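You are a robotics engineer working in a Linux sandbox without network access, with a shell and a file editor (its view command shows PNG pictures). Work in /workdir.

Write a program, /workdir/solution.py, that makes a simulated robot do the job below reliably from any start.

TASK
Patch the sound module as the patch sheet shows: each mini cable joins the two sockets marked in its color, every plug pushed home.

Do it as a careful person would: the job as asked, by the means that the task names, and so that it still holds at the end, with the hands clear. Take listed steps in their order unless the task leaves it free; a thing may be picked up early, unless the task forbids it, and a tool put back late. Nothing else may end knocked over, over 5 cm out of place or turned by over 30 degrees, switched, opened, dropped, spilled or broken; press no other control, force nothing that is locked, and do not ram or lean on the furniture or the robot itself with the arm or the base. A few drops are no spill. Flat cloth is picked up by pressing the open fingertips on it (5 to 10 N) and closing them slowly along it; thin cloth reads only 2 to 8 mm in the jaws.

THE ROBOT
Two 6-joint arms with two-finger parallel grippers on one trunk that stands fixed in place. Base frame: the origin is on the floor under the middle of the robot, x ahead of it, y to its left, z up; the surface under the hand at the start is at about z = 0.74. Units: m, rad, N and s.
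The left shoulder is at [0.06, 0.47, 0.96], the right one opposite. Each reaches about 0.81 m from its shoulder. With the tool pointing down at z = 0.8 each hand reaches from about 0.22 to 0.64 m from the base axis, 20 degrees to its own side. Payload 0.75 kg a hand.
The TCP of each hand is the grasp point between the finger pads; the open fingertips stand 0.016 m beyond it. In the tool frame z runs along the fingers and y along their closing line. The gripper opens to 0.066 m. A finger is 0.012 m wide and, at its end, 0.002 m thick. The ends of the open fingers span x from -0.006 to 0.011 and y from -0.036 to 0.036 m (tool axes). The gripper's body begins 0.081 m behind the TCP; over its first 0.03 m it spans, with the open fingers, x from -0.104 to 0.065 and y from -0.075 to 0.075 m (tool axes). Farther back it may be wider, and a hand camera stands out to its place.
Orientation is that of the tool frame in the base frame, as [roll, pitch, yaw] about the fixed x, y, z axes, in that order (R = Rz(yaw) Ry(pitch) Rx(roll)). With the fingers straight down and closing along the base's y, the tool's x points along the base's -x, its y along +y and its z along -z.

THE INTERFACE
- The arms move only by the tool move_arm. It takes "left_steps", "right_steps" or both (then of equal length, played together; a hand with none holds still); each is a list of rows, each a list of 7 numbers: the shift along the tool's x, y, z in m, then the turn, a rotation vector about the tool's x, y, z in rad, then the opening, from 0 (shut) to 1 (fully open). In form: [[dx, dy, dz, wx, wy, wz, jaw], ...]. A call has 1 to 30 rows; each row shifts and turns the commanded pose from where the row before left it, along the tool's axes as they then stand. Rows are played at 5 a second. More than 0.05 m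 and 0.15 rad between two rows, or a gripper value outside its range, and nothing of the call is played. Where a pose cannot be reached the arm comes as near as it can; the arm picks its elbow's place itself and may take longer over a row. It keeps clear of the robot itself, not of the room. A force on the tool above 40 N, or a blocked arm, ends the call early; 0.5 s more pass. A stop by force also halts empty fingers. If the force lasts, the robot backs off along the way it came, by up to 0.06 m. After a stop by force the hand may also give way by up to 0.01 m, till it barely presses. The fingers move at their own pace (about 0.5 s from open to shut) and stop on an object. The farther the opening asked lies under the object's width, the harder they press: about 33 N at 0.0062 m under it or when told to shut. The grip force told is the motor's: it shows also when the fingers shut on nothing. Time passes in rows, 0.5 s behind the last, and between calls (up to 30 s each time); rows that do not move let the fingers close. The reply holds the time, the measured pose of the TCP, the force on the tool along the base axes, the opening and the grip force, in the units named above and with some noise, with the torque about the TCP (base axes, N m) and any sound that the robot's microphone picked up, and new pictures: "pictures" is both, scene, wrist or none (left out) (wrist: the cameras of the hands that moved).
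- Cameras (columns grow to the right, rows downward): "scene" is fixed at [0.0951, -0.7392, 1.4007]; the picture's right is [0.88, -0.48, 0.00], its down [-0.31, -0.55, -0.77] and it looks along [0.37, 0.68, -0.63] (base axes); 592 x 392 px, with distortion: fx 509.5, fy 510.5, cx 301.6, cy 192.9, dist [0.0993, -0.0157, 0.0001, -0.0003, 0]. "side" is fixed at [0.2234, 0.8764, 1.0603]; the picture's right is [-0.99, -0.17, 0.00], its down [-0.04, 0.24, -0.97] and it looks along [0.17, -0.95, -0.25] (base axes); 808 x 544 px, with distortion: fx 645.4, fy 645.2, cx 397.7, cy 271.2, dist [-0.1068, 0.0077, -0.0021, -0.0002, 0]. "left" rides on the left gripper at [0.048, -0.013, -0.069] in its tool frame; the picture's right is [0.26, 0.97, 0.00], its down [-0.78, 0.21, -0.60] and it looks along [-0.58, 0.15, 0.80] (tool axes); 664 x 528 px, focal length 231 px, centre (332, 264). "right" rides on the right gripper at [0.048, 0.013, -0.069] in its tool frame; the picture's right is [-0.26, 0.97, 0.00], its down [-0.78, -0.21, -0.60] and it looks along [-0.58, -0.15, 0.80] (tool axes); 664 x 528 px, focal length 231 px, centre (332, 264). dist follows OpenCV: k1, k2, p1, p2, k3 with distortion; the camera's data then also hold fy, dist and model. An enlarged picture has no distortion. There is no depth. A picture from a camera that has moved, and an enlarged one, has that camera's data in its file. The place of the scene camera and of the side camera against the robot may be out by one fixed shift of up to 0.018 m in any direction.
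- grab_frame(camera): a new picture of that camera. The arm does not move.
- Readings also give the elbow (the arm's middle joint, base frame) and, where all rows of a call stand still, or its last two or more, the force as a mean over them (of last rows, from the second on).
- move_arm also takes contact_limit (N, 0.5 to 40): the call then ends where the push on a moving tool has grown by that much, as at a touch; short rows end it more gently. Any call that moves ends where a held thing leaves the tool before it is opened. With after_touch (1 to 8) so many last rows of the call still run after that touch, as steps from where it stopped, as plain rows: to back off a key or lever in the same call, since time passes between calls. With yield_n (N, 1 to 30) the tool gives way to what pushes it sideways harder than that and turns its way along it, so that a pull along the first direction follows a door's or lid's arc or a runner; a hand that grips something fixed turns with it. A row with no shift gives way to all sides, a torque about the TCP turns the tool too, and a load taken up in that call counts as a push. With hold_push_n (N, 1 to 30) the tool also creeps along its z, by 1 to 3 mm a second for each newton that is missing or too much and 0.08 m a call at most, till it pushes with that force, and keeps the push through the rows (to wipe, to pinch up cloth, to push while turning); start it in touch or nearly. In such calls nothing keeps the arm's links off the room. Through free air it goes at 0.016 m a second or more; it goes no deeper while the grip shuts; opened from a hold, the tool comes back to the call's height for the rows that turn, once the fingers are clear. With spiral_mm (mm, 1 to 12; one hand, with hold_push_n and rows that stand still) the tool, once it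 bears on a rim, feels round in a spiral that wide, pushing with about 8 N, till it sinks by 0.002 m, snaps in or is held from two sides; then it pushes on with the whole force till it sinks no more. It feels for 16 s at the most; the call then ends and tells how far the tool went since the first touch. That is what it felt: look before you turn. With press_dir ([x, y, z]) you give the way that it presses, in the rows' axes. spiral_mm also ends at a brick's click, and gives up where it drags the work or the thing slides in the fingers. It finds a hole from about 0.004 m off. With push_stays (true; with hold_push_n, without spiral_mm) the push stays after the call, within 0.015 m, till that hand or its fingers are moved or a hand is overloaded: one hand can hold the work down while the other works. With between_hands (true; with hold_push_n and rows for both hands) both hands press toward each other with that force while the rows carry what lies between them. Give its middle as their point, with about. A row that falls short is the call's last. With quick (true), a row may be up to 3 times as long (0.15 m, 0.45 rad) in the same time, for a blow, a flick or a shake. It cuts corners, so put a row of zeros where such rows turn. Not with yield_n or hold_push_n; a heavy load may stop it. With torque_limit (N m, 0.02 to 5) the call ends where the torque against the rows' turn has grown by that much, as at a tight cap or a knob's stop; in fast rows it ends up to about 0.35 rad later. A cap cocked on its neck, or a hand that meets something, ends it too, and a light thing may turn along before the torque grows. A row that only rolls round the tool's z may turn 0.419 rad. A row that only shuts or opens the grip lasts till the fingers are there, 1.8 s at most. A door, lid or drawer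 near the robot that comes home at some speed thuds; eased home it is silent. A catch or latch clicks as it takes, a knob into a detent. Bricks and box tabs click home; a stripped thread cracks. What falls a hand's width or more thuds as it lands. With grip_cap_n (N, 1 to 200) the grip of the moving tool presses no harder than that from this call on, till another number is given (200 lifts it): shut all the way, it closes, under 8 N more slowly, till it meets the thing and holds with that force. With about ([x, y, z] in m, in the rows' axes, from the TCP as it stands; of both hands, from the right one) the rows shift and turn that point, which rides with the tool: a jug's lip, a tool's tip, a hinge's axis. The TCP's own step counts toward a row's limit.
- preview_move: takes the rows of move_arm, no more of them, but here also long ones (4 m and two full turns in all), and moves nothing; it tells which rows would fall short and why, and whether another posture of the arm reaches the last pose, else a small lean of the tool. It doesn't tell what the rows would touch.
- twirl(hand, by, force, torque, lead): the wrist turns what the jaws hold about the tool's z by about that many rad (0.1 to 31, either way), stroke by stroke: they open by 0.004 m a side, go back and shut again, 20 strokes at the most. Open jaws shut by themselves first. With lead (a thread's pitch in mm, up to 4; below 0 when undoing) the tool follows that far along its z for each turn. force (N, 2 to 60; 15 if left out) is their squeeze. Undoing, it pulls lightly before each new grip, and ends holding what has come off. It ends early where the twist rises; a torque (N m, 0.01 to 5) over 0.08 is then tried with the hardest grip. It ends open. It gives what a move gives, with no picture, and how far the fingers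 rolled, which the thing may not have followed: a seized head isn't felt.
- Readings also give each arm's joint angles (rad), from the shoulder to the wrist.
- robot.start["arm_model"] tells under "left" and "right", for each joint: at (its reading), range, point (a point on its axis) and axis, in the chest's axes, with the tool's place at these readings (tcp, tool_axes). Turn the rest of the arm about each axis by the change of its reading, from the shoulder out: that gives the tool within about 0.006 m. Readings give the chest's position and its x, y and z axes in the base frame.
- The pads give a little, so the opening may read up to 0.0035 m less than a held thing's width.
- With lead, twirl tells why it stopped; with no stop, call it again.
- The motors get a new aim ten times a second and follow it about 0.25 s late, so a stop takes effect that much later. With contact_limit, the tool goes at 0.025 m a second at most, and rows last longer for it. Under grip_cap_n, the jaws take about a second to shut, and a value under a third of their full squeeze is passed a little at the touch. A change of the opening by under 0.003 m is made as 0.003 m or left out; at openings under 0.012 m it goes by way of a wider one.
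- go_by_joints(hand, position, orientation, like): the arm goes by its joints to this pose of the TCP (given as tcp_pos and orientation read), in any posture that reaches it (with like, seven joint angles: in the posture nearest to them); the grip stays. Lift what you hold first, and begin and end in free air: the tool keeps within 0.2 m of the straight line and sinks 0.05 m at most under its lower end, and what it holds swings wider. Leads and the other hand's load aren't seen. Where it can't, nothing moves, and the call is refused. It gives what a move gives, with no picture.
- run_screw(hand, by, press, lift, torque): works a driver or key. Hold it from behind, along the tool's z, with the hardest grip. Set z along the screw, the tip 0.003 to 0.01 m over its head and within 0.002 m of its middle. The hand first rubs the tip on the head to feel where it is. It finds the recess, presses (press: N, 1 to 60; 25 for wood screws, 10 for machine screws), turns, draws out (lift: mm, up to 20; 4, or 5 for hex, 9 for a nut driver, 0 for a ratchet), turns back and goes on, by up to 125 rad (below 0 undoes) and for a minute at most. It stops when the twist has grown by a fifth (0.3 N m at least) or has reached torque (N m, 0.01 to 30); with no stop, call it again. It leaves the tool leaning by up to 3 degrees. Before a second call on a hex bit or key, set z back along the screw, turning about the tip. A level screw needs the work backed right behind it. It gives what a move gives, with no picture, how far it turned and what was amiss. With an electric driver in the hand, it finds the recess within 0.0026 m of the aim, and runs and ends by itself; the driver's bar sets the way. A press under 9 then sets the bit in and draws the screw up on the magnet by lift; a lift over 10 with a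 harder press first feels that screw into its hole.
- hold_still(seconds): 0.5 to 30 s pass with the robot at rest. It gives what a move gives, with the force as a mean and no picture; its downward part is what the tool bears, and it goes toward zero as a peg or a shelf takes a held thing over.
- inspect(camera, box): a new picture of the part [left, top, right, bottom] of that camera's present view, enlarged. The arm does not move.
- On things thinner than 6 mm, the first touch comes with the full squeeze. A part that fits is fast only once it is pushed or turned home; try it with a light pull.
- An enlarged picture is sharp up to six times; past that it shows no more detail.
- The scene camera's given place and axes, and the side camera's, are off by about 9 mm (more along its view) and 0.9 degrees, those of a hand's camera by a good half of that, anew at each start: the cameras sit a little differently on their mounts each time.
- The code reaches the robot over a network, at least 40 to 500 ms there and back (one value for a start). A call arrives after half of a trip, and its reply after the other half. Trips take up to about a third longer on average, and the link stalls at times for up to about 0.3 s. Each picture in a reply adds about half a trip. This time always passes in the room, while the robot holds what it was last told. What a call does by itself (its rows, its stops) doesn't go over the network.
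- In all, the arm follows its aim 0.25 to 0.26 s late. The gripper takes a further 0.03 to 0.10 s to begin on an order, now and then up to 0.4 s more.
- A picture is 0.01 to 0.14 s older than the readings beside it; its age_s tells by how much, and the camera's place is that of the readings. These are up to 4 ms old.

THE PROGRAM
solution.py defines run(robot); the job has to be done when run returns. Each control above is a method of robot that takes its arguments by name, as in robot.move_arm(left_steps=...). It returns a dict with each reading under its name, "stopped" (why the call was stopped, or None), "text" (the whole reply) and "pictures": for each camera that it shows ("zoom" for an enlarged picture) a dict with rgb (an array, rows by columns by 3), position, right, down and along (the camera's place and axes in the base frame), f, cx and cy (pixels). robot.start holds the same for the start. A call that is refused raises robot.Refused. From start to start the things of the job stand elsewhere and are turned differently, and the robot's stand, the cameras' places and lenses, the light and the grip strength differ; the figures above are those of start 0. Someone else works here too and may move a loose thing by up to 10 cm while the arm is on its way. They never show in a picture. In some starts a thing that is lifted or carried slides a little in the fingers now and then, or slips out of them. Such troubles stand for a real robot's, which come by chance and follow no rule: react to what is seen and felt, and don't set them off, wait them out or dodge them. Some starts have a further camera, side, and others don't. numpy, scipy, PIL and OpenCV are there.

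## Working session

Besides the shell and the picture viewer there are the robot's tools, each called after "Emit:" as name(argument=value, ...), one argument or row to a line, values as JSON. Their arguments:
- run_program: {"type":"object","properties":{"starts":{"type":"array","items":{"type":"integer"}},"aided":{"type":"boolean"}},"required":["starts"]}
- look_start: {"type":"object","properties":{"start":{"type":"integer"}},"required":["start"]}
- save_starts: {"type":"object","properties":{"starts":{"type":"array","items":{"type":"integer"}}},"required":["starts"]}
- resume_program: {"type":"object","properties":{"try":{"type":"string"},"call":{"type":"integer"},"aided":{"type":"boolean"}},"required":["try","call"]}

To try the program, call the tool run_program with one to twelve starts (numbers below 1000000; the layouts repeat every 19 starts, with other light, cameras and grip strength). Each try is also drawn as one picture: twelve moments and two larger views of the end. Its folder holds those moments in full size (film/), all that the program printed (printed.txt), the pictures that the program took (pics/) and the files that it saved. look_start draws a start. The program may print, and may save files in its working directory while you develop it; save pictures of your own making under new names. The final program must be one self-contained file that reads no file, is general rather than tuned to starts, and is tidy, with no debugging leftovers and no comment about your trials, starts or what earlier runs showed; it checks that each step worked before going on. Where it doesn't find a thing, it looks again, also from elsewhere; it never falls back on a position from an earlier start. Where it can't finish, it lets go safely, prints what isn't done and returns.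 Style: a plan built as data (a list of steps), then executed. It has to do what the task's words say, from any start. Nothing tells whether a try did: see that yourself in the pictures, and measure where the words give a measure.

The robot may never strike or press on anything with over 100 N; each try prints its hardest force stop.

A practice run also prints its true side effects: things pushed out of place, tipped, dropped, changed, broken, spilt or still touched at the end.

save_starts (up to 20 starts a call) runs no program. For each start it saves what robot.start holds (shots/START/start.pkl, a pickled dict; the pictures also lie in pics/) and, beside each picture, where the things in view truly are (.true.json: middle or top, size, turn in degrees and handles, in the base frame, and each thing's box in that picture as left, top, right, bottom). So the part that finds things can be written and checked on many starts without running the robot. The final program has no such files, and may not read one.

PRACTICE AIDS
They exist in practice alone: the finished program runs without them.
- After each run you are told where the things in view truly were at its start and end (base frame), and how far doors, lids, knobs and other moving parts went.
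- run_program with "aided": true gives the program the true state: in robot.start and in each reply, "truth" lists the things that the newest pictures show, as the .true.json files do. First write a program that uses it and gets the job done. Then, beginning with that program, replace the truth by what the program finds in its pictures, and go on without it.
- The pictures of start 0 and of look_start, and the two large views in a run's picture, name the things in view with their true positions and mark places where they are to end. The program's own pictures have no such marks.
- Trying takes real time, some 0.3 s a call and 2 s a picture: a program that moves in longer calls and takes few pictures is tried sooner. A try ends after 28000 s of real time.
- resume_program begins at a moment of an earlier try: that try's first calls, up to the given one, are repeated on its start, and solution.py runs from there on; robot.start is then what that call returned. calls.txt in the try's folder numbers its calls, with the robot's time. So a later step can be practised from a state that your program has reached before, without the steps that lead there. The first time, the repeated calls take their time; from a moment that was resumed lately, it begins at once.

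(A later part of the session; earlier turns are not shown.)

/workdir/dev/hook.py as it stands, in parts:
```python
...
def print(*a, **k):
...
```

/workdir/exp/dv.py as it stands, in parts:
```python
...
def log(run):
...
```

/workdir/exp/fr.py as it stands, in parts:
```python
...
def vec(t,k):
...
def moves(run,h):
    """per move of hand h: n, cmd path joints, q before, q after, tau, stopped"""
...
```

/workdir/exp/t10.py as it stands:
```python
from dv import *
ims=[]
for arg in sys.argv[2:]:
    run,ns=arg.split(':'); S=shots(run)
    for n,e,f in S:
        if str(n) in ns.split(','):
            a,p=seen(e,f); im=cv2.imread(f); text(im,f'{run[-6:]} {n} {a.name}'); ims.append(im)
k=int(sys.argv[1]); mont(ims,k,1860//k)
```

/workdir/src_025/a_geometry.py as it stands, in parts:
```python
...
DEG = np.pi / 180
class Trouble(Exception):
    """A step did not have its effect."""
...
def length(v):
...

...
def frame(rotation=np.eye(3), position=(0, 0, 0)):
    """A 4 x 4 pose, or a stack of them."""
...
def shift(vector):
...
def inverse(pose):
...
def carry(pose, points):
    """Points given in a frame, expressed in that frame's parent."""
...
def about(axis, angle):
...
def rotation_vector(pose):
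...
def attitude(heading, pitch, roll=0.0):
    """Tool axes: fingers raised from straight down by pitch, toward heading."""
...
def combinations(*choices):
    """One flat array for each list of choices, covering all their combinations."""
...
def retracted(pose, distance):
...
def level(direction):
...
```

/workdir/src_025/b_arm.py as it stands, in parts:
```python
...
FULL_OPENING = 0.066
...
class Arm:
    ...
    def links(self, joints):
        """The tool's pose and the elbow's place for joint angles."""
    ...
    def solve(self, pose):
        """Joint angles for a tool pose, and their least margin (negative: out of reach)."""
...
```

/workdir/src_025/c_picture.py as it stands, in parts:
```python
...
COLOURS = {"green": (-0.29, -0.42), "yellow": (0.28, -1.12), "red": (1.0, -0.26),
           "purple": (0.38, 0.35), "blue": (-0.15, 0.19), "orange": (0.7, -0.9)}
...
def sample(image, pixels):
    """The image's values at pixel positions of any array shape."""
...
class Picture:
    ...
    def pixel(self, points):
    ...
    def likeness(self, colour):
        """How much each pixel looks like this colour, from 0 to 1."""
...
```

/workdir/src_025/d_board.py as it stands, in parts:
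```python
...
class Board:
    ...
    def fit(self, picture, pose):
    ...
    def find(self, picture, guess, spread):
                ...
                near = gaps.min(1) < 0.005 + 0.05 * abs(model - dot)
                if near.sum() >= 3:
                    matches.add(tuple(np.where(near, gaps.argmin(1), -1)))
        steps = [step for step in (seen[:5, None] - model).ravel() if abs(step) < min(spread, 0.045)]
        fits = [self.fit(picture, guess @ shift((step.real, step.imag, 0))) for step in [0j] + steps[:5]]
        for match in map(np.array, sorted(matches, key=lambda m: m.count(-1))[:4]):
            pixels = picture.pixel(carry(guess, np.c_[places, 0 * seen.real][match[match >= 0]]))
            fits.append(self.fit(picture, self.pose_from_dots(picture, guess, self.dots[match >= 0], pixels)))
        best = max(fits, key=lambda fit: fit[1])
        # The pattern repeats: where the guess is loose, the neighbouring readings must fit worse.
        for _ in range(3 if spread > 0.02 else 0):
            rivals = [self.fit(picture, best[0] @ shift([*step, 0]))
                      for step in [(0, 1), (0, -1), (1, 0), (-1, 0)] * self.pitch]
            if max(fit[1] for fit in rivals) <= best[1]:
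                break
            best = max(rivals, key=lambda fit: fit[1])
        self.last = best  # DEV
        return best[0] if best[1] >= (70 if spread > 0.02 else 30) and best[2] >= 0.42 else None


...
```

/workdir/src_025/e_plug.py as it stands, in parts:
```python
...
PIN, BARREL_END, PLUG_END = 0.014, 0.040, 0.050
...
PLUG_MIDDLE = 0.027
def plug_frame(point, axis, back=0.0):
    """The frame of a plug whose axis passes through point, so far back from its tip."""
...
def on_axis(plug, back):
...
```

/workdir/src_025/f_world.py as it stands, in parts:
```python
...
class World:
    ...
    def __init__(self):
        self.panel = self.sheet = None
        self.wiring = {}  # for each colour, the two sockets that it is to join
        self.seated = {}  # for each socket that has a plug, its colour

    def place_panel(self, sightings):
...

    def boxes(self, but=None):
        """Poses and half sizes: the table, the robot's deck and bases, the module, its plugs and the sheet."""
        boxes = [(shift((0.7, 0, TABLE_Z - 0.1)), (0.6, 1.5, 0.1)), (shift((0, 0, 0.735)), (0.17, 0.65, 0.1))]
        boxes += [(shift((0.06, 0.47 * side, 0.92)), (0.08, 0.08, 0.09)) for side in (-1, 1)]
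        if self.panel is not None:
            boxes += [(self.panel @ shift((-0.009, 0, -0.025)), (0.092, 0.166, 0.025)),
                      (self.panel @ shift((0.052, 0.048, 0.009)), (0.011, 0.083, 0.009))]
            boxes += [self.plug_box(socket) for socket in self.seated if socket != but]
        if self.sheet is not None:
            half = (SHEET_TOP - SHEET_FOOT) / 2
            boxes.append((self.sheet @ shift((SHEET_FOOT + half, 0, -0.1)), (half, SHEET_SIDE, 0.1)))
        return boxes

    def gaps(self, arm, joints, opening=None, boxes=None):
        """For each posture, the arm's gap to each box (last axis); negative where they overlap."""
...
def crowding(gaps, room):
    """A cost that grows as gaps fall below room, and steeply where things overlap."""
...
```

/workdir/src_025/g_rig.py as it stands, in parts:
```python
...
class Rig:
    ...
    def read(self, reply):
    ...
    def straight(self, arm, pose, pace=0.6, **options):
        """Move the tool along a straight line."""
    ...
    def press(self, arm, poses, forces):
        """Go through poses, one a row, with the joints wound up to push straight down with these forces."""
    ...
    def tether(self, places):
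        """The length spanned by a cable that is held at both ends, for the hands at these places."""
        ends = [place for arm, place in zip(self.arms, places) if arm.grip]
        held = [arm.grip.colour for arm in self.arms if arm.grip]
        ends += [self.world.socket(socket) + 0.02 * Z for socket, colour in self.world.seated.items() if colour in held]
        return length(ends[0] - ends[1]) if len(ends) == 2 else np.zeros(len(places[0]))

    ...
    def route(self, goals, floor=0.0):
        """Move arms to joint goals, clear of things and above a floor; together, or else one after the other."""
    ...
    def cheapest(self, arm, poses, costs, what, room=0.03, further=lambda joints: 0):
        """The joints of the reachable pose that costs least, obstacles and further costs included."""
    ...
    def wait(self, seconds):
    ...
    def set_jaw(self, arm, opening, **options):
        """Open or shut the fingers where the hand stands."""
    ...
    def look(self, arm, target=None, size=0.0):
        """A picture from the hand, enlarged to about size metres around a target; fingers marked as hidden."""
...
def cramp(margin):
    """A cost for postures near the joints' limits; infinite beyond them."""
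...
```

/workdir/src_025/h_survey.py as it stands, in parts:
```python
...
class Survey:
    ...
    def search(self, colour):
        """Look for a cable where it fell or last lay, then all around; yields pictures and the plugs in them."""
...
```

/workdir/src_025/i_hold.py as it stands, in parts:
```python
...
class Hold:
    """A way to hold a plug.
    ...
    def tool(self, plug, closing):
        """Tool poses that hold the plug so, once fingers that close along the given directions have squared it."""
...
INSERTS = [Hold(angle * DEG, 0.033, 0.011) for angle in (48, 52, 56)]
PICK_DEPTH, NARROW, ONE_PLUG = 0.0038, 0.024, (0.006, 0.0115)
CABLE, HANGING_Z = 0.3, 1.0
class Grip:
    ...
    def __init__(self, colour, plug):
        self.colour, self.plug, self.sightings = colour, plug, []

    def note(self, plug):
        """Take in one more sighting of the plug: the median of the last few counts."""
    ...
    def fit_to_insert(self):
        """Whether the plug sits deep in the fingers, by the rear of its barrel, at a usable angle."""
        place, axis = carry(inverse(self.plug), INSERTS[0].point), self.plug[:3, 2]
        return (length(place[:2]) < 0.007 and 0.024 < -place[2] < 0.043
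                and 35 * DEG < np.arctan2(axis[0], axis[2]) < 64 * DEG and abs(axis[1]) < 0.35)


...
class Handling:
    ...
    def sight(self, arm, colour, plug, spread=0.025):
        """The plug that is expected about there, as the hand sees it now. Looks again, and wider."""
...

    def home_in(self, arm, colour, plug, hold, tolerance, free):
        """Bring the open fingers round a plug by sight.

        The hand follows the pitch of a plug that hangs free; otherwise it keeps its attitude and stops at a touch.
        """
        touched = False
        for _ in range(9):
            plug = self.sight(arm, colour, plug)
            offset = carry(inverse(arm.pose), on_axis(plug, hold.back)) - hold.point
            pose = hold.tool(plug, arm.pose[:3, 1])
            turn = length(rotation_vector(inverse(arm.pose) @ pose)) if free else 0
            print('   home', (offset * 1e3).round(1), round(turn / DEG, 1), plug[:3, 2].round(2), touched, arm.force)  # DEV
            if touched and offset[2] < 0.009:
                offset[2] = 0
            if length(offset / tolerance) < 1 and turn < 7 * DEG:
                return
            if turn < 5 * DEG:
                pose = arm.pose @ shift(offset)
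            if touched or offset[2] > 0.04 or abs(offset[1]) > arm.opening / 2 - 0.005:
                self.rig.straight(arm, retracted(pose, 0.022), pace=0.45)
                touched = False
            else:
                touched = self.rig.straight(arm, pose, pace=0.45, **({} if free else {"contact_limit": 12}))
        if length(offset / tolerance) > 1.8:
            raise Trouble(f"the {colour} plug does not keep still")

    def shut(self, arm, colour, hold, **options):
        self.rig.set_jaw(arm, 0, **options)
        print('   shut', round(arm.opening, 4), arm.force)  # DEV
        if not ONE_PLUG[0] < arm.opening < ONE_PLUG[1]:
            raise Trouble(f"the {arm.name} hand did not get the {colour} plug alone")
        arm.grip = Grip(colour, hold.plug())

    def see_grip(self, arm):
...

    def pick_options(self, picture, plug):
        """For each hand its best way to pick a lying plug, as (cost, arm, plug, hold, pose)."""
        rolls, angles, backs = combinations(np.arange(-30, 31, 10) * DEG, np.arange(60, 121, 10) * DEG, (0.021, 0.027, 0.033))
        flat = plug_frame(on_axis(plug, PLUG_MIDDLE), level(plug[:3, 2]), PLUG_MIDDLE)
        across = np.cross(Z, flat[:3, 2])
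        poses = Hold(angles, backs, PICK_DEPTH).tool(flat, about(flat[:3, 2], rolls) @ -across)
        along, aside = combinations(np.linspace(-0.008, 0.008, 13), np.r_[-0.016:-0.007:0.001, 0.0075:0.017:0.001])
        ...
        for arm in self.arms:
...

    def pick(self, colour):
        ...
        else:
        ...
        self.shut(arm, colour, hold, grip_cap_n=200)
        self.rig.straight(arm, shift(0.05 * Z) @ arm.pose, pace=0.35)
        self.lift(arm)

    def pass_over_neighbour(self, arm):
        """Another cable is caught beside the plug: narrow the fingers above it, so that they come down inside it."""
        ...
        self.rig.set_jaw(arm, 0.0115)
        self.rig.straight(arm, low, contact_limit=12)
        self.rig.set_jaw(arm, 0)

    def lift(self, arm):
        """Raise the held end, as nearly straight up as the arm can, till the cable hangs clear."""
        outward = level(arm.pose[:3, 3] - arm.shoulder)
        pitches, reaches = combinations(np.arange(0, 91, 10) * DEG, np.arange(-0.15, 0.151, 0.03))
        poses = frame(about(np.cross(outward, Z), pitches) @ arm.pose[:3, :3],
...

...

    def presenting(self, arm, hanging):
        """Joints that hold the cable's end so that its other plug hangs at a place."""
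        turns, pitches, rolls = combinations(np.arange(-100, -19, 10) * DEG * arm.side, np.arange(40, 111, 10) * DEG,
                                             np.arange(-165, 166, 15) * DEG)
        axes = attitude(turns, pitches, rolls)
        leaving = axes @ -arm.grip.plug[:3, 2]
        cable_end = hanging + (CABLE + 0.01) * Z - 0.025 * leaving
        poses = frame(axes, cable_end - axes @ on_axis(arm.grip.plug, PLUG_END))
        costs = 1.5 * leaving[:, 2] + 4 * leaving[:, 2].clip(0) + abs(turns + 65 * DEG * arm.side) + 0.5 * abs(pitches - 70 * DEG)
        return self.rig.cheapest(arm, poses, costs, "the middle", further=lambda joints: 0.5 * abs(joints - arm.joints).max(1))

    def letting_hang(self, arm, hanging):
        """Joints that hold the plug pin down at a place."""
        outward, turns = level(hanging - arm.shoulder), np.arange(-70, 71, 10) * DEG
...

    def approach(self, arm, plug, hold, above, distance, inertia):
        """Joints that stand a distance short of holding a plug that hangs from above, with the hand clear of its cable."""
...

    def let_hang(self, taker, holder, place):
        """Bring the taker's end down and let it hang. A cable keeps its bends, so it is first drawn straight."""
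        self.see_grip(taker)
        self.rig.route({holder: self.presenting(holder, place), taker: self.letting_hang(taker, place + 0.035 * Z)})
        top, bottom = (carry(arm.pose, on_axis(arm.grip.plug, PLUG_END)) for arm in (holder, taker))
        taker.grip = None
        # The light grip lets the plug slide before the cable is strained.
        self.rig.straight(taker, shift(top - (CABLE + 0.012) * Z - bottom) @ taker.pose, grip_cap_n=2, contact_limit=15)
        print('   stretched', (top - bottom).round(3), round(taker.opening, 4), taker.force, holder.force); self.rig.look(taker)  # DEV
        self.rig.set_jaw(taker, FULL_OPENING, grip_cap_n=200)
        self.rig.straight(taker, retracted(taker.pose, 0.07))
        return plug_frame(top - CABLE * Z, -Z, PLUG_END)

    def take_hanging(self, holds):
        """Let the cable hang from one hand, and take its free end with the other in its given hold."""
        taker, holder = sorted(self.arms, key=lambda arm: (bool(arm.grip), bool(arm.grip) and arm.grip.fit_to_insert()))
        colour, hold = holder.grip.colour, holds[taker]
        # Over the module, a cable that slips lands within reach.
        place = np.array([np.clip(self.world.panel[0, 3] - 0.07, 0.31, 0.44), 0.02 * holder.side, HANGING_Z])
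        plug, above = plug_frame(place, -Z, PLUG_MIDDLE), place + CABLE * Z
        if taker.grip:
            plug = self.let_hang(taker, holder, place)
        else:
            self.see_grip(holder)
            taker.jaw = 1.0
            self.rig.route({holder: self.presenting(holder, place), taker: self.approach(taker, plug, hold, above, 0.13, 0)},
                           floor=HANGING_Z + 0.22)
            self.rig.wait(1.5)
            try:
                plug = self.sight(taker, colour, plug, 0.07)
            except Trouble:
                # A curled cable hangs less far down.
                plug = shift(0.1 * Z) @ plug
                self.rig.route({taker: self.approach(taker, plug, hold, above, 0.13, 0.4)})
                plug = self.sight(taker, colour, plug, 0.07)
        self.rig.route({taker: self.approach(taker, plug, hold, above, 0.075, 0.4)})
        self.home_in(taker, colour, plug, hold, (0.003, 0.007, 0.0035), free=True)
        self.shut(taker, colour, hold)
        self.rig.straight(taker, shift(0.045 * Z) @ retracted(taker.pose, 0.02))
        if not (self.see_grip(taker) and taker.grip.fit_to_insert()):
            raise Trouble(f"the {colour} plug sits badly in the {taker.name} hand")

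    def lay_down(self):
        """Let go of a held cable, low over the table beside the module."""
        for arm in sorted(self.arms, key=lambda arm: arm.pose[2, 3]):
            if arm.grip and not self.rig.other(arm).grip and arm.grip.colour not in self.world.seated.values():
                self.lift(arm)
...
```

View /workdir/v/a.png

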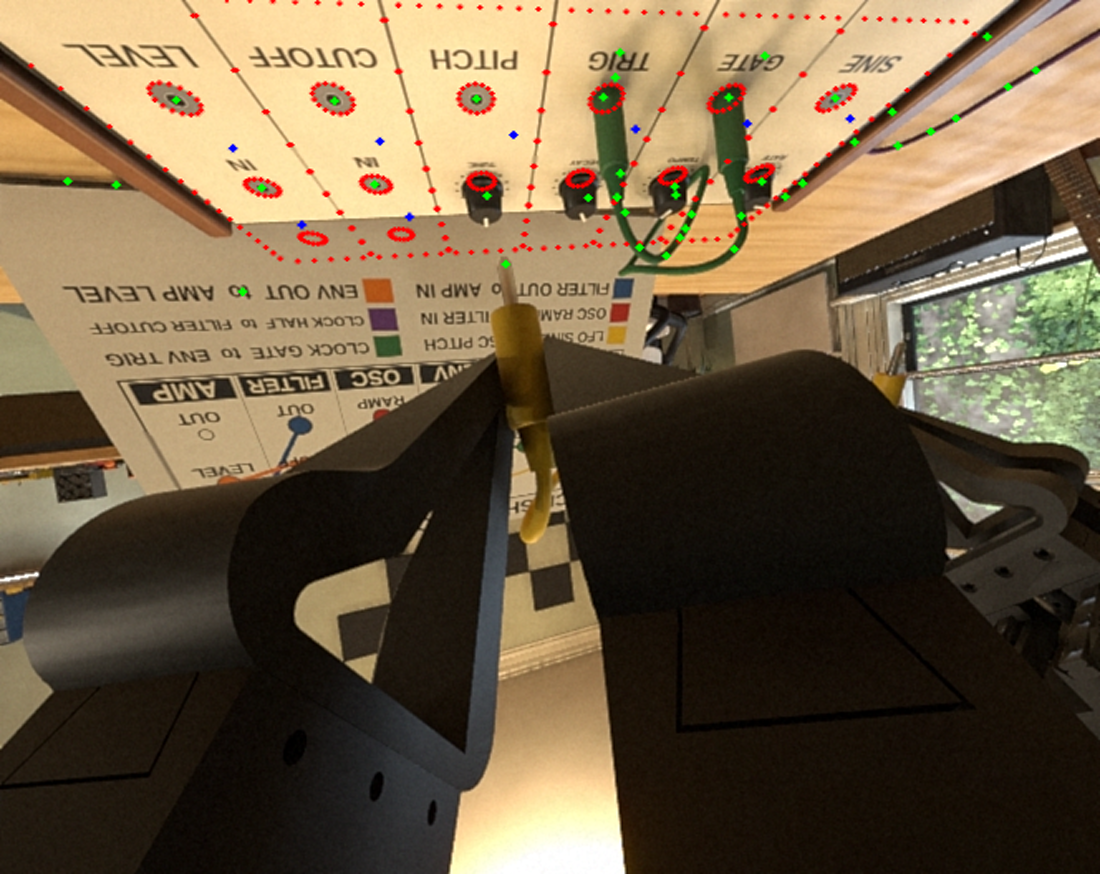

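```bash
cd /workdir/exp; python3 - <<'E'
from fr import *
for run,h,a,b in (('025_start1','right',128,134),('025_start1','right',146,150)):
    L=log(run)
    for m in moves(run,h):
        if a<=m['n']<=b: print(m['n'],m['w'].round(1),m['tau'].round(1),m['q'].round(2),m['arm'].links(m['q'])[0][:3,3].round(4), vec(L[m['n']]['text'],h+'_opening') , re.search(h+r'_opening: (\S+)',L[m['n']]['text']).group(1))
E
grep -n -i -E "pop|pull" ../runs/009*/printed.txt | head; ls ../runs/009*; python3 t10.py 4 025_start1:129,136,140,141,143,145,147,151
```

```text
128 [ 0.4  0.4 -2.3  0.1  0.1  0.1] [ 0.1  1.   0.4  0.1 -0.3 -0. ] [ 1.09  0.57  1.92 -1.53  0.57  2.14] [ 0.3852 -0.0853  0.8045] None 0.0235
130 [ 0.5  2.1 -0.3 -0.1  0.  -0. ] [ 0.5 -0.1 -0.6 -0.1 -0.2 -0. ] [ 1.09  0.57  1.92 -1.53  0.57  2.15] [ 0.3845 -0.0837  0.8051] None 0.0099
131 [  8.9  12.8 -20.2   0.3   0.    0.1] [ 0.8  7.3 -0.4 -0.  -2.7  0.1] [ 1.09  0.56  1.92 -1.48  0.57  2.09] [ 0.3816 -0.086   0.8058] None 0.0095
132 [  8.5  15.3 -20.9   0.4   0.1   0.1] [ 1.8  7.2 -1.1 -0.1 -3.2  0.2] [ 1.1   0.56  1.92 -1.44  0.58  2.04] [ 0.3789 -0.0884  0.8062] None 0.0095
133 [ 3.1  3.9  0.1  0.1 -0.1 -0.1] [-0.  -1.  -2.  -0.4 -0.2  0.1] [ 1.1   0.56  1.92 -1.41  0.59  1.99] [ 0.3777 -0.0893  0.8063] None 0.0095
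134 [ 2.4  2.2 -1.1  0.1 -0.1 -0. ] [-0.3 -0.  -1.  -0.2 -0.1  0.1] [ 1.1   0.56  1.91 -1.38  0.61  1.94] [ 0.3764 -0.0906  0.8067] None 0.0099
146 [ 2.3  4.2 -3.7  0.1  0.1  0. ] [ 0.5  1.  -0.8 -0.2 -0.7  0. ] [ 1.09  0.54  1.99 -1.61  0.58  2.25] [ 0.3768 -0.0948  0.8076] None 0.0238
148 [ 5.4  6.4 -1.5  0.2 -0.   0.1] [ 0.1 -0.7 -2.8 -0.6 -0.4  0.1] [ 1.1   0.54  1.99 -1.61  0.58  2.25] [ 0.376  -0.094   0.8081] None 0.0095
149 [ 1.4  3.  -2.   0.   0.1  0.1] [ 0.5  0.5 -0.6 -0.1 -0.5  0. ] [ 1.1   0.48  1.99 -1.56  0.58  2.19] [ 0.3777 -0.0911  0.8335] None 0.0095
150 [-0.3  0.2 -2.8  0.   0.   0.1] [ 0.3  1.3  0.8  0.2 -0.3 -0. ] [ 1.1   0.38  1.97 -1.39  0.6   1.99] [ 0.3791 -0.0906  0.874 ] None 0.0095
calls.txt
film
film.png
log.pkl
pics
printed.txt
solution.py
```

View /workdir/v/a.png

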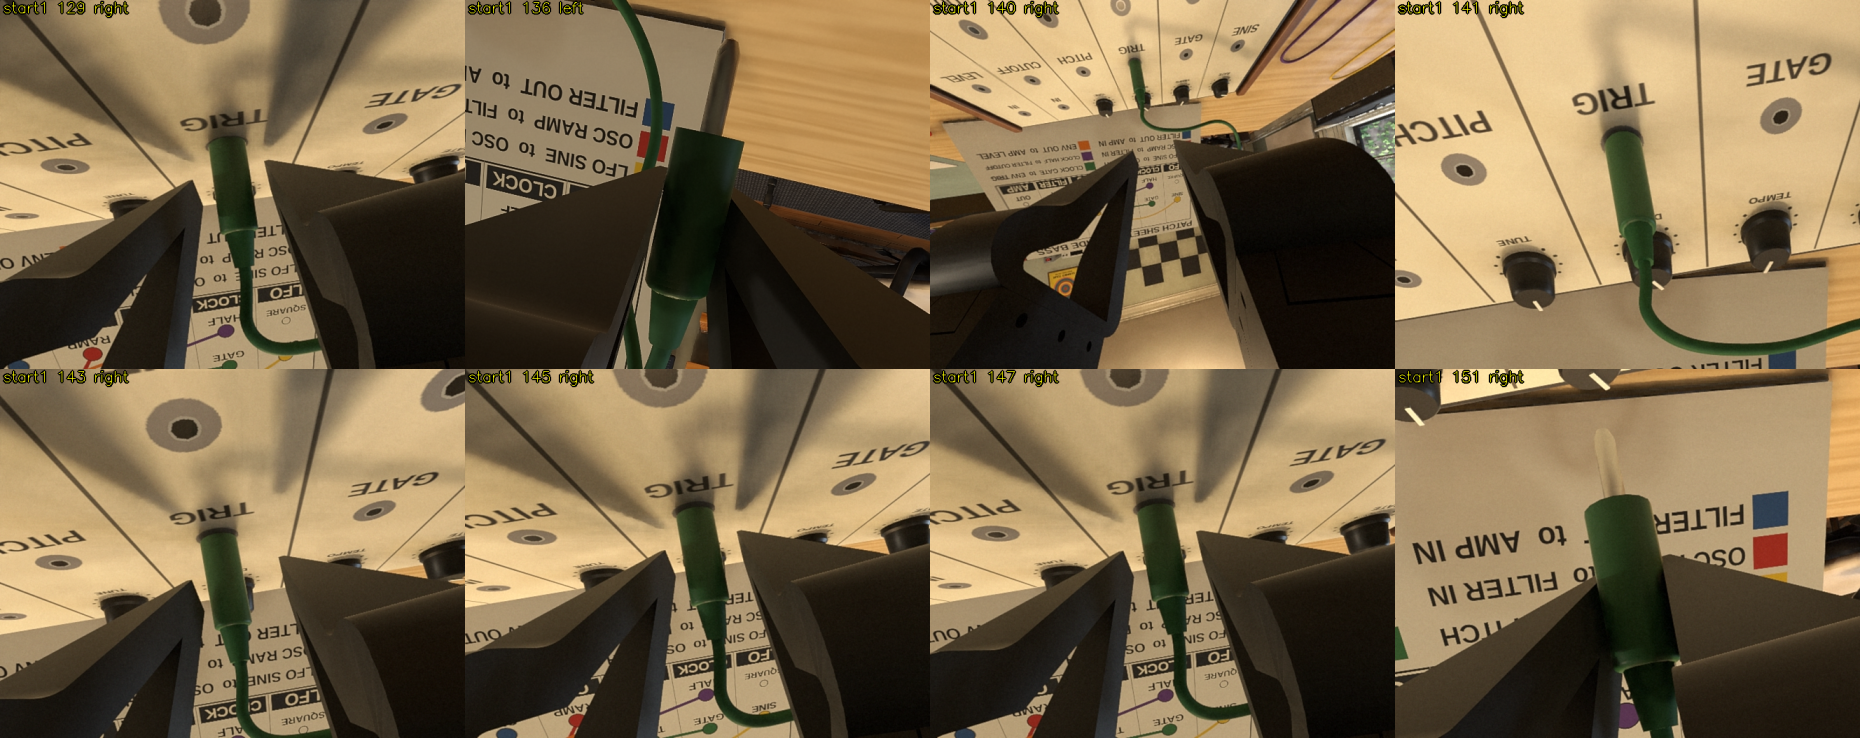

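```bash
cd /workdir
python3 - <<'E'
def sub(p,a,b,n=1):
    s=open(p).read(); assert s.count(a)>=1,(p,a); open(p,'w').write(s.replace(a,b) if n==0 else s.replace(a,b,n))
def between(p,a,b,new):
    s=open(p).read(); i=s.index(a); j=s.index(b,i) if b else len(s); open(p,'w').write(s[:i]+new+s[j:])
# ---- board: merit of a fit
p='src/d_board.py'
between(p,"        best = max(fits, key=lambda fit: fit[1])","        self.last","""
        def merit(fit):
            return fit[1] * fit[2]

        best = max(fits, key=merit)
        # The pattern repeats: where the guess is loose, the neighbouring readings must fit worse.
        for _ in range(3 if spread > 0.02 else 0):
            rival = max((self.fit(picture, best[0] @ shift([*step, 0]))
                         for step in [(0, 1), (0, -1), (1, 0), (-1, 0)] * self.pitch), key=merit)
            if merit(rival) <= merit(best):
                break
            best = rival
""")
# ---- world
p='src/f_world.py'
sub(p,"""        self.seated = {}  # for each socket that has a plug, its colour
""","""        self.entered = {}  # for each socket that has a pin in it, the plug's colour
        self.seated = set()  # the sockets whose plugs are pushed home
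""")
sub(p,"def boxes(self, but=None):","def boxes(self, but=()):")
sub(p,"for socket in self.seated if socket != but]","for socket in self.entered if socket not in but]")
sub('src/g_rig.py',"for socket, colour in self.world.seated.items() if colour in held]","for socket, colour in self.world.entered.items() if [colour] == held]")
# ---- holding
p='src/i_hold.py'
sub(p,"""PICK_DEPTH, NARROW,""","""# A hold that keeps the fingers clear of a cable that curls behind its plug.
BY_THE_FRONT = Hold(75 * DEG, 0.021, 0.008)
PICK_DEPTH, NARROW,""")
sub(p,"""        self.colour, self.plug, self.sightings = colour, plug, []
""","""        self.colour, self.plug, self.sightings = colour, plug, []
        self.curled = False  # whether the cable's other plug has evaded a hand
""")
sub(p,"(length(place[:2]) < 0.007 and 0.024 < -place[2] < 0.043","(length(place[:2]) < 0.008 and 0.025 < -place[2] < 0.043")
between(p,"    def home_in(","    def shut(",'''    def home_in(self, arm, colour, plug, hold, tolerance, free=False, above=0.0):
        """Bring the open fingers round a plug by sight, or so far above it.

        The tolerance is across the pin, between the fingers and along the pin; it widens as tries go by.
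        The hand keeps its attitude, unless the plug hangs free.
        """
        for tries in range(8):
            plug = self.sight(arm, colour, plug, 0.045 if free and not tries else 0.025)
            offset = carry(inverse(arm.pose), on_axis(plug, hold.back) + above * Z) - hold.point
            pose = hold.tool(plug, arm.pose[:3, 1])
            turn = length(rotation_vector(inverse(arm.pose) @ pose)) if free else 0
            print('   home', (offset @ about(Y, hold.angle) * 1e3).round(1), round(turn / DEG, 1), plug[:3, 2].round(2), arm.force)  # DEV
            if max(length(offset @ about(Y, hold.angle) / tolerance), turn / (7 * DEG)) < max(1, 0.3 * tries + 0.1):
                return
            if turn < 5 * DEG:
                pose = arm.pose @ shift(offset)
            if length(offset) > 0.04 or abs(offset[1]) > arm.opening / 2 - 0.005:
                pose = shift(0.018 * Z) @ pose if above else retracted(pose, 0.022)
            self.rig.straight(arm, pose, pace=0.45)
        raise Trouble(f"the {arm.name} hand does not get round the {colour} plug")

''')
between(p,"    def pick_options(","    def pass_over_neighbour(",'''    def pick_options(self, picture, plug, holds):
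        """For each hand its best way to pick a lying plug, as (cost, arm, plug, hold, pose).

        Slanted fingers hold the plug ready to plug in; upright ones need less room.
        """
        rolls, angles, backs = combinations(np.arange(-30, 31, 10) * DEG, np.r_[48, 52, 56, 70:121:10] * DEG, (0.024, 0.028, 0.033))
        flat = plug_frame(on_axis(plug, PLUG_MIDDLE), level(plug[:3, 2]), PLUG_MIDDLE)
        across = np.cross(Z, flat[:3, 2])
        poses = Hold(angles, backs, PICK_DEPTH).tool(flat, about(flat[:3, 2], rolls) @ -across)
        along, aside = combinations(np.linspace(-0.008, 0.008, 13), np.r_[-0.016:-0.007:0.001, 0.0075:0.017:0.001])
        under_fingers = on_axis(plug, backs[:, None] + along) + np.outer(aside, across) - 0.003 * Z
        cables = np.max([picture.likeness(colour) for colour in COLOURS], 0)
        clutter = (sample(cables, picture.pixel(carry(inverse(picture.pose), under_fingers))) > 0.6).mean(1)
        for arm in self.arms:
            joints, margin = arm.solve(poses)
            ready = (angles > holds[arm].angle - DEG) & (angles < INSERTS[-1].angle + DEG)
            costs = (np.where(ready, 3 * (angles - INSERTS[0].angle), 3.5 + 3 * (angles - np.pi / 2) ** 2)
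                     + 8 * rolls ** 2 + 40 * abs(backs - 0.028) + 5 * np.tanh(8 * clutter) + length(plug[:3, 3] - arm.shoulder)
                     + crowding(self.world.gaps(arm, joints, NARROW)[:, 1:] - 0.003, 0.025).sum(1)
                     + cramp(np.minimum(margin, arm.solve(shift(0.06 * Z) @ poses)[1]))
                     + self.rig.whim * self.rig.chance.normal(size=2)[ready.astype(int)])
            best = costs.argmin()
            yield costs[best], arm, plug, Hold(angles[best], backs[best], PICK_DEPTH), poses[best]

    def pick(self, colour, holds):
        """Find the cable, pick it up by one of its plugs and lift it till the other one hangs free."""
        for picture, plugs in self.survey.search(colour):
            options = [option for plug in plugs for option in self.pick_options(picture, plug, holds)]
            cost, arm, plug, hold, pose = min(options, key=lambda option: option[0])
            print('   pick', [round(float(o[0]), 2) for o in options], arm.name, plug[:3, 3].round(3), np.degrees(hold.angle).round(), hold.back)  # DEV
            if cost < 17:
                break
        else:
            raise Trouble(f"no {colour} plug was found within reach")
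        other = self.rig.other(arm)
        arm.jaw = NARROW / FULL_OPENING
        self.rig.route({arm: arm.solve(shift(0.05 * Z) @ pose)[0], other: other.home})
        self.home_in(arm, colour, plug, hold, (0.003, 0.005, 0.004), above=0.006)
        self.touch_down(arm, 0.009)
        self.rig.set_jaw(arm, 0, grip_cap_n=14)
        if arm.opening > ONE_PLUG[1]:
            self.pass_over_neighbour(arm)
        self.rig.straight(arm, shift(0.01 * Z) @ arm.pose, pace=0.35)
        self.shut(arm, colour, hold, grip_cap_n=200)
        self.rig.straight(arm, shift(0.05 * Z) @ arm.pose, pace=0.35)
        self.lift(arm)

    def touch_down(self, arm, distance):
        """Lower the fingertips till they rest lightly on the table."""
        z = arm.pose[2, 3]  # DEV
        self.rig.press(arm, shift(np.outer((0.4, 0.8, 1, 1), -distance * Z)) @ arm.pose, (0, 1, 2, -2))
        print('   touch', round((z - arm.pose[2, 3]) * 1e3, 1), arm.pose[2, 3].round(4), arm.force)  # DEV

''')
sub(p,"        self.rig.straight(arm, low, contact_limit=12)\n","        self.touch_down(arm, arm.pose[2, 3] - low[2, 3] + 0.002)\n")
sub(p,"combinations(np.arange(0, 91, 10) * DEG, np.arange(-0.15","combinations(np.arange(0, 131, 10) * DEG, np.arange(-0.15")
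between(p,"    def presenting(","    def letting_hang(",'''    def presenting(self, arm, hanging):
        """Joints that hold the cable's end so that its other plug hangs at a place.

        One finger is above the other, so a pull cannot swivel the plug, and the cable leaves on the robot's side.
        """
        turns, pitches, rolls = combinations(np.arange(20, 101, 10) * DEG, np.arange(50, 101, 10) * DEG, np.arange(60, 106, 15) * DEG)
        axes = attitude(-arm.side * turns, pitches, arm.side * rolls)
        cable_end = hanging + (CABLE + 0.01) * Z + 0.02 * axes @ arm.grip.plug[:3, 2]
        poses = frame(axes, cable_end - axes @ on_axis(arm.grip.plug, PLUG_END))
        costs = 0.5 * abs(turns - 60 * DEG) + abs(pitches - 80 * DEG) + abs(rolls - 90 * DEG)
        return self.rig.cheapest(arm, poses, costs, "the middle", further=lambda joints: 0.5 * abs(joints - arm.joints).max(1))

''')
between(p,"    def let_hang(","    def lay_down(",'''    def let_hang(self, taker, holder, place):
        """Bring the taker's end down and let it hang. A cable keeps its bends, so it is first drawn straight."""
        self.rig.route({holder: self.presenting(holder, place), taker: self.letting_hang(taker, place + 0.05 * Z)})
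        top, bottom = carry(holder.pose, on_axis(holder.grip.plug, PLUG_END + 0.01)), carry(taker.pose, on_axis(taker.grip.plug, PLUG_END))
        taker.grip, holder.grip.curled = None, False
        # The light grip lets the plug slide before the cable is strained.
        self.rig.straight(taker, shift(top - (CABLE - 0.005) * Z - bottom) @ taker.pose, grip_cap_n=1, contact_limit=15)
        print('   stretched', (top - bottom).round(3), round(taker.opening, 4), taker.force, holder.force); self.rig.look(taker)  # DEV
        self.rig.set_jaw(taker, FULL_OPENING, grip_cap_n=200)
        self.rig.straight(taker, retracted(taker.pose, 0.07))
        return plug_frame(top - (CABLE - 0.01) * Z, -Z, PLUG_END)

    def take_hanging(self, holds):
        """Let the cable hang from one hand, and take its free end with the other in its given hold."""
        taker, holder = sorted(self.arms, key=lambda arm: (bool(arm.grip), bool(arm.grip) and arm.grip.fit_to_insert(), arm.pose[2, 3]))
        colour, hold = holder.grip.colour, holds[taker]
        # Over the module, a cable that slips lands within reach.
        place = np.array([np.clip(self.world.panel[0, 3] - 0.07, 0.31, 0.44), 0.02 * holder.side, HANGING_Z])
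        plug, above = plug_frame(place, -Z, PLUG_MIDDLE), place + CABLE * Z
        if taker.grip:
            plug = self.let_hang(taker, holder, place)
        else:
            taker.jaw = 1.0
            self.rig.route({holder: self.presenting(holder, place), taker: self.approach(taker, plug, hold, above, 0.13, 0)},
                           floor=HANGING_Z + 0.22)
            self.rig.wait(1.5)
            try:
                plug = self.sight(taker, colour, plug, 0.07)
            except Trouble:
                # A curled cable hangs less far down.
                plug = shift(0.1 * Z) @ plug
                self.rig.route({taker: self.approach(taker, plug, hold, above, 0.13, 0.4)})
                plug = self.sight(taker, colour, plug, 0.07)
        holder.grip.curled = not holder.grip.curled
        self.rig.route({taker: self.approach(taker, plug, hold, above, 0.075, 0.4)})
        self.home_in(taker, colour, plug, hold, (0.003, 0.007, 0.0035), free=True)
        self.shut(taker, colour, hold)
        holder.grip.curled = False
        self.rig.straight(taker, shift(0.045 * Z) @ retracted(taker.pose, 0.02))
        self.see_grip(taker)

''')
sub(p,"        self.rig.straight(arm, shift(0.05 * Z) @ arm.pose, pace=0.35)\n        self.lift(arm)","        self.rig.straight(arm, shift(0.05 * Z) @ arm.pose, pace=0.35)\n        self.lift(arm)\n        self.see_grip(arm)")
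sub(p,"not in self.world.seated.values()","not in self.world.entered.values()")
E
```

```text
(no output)
```

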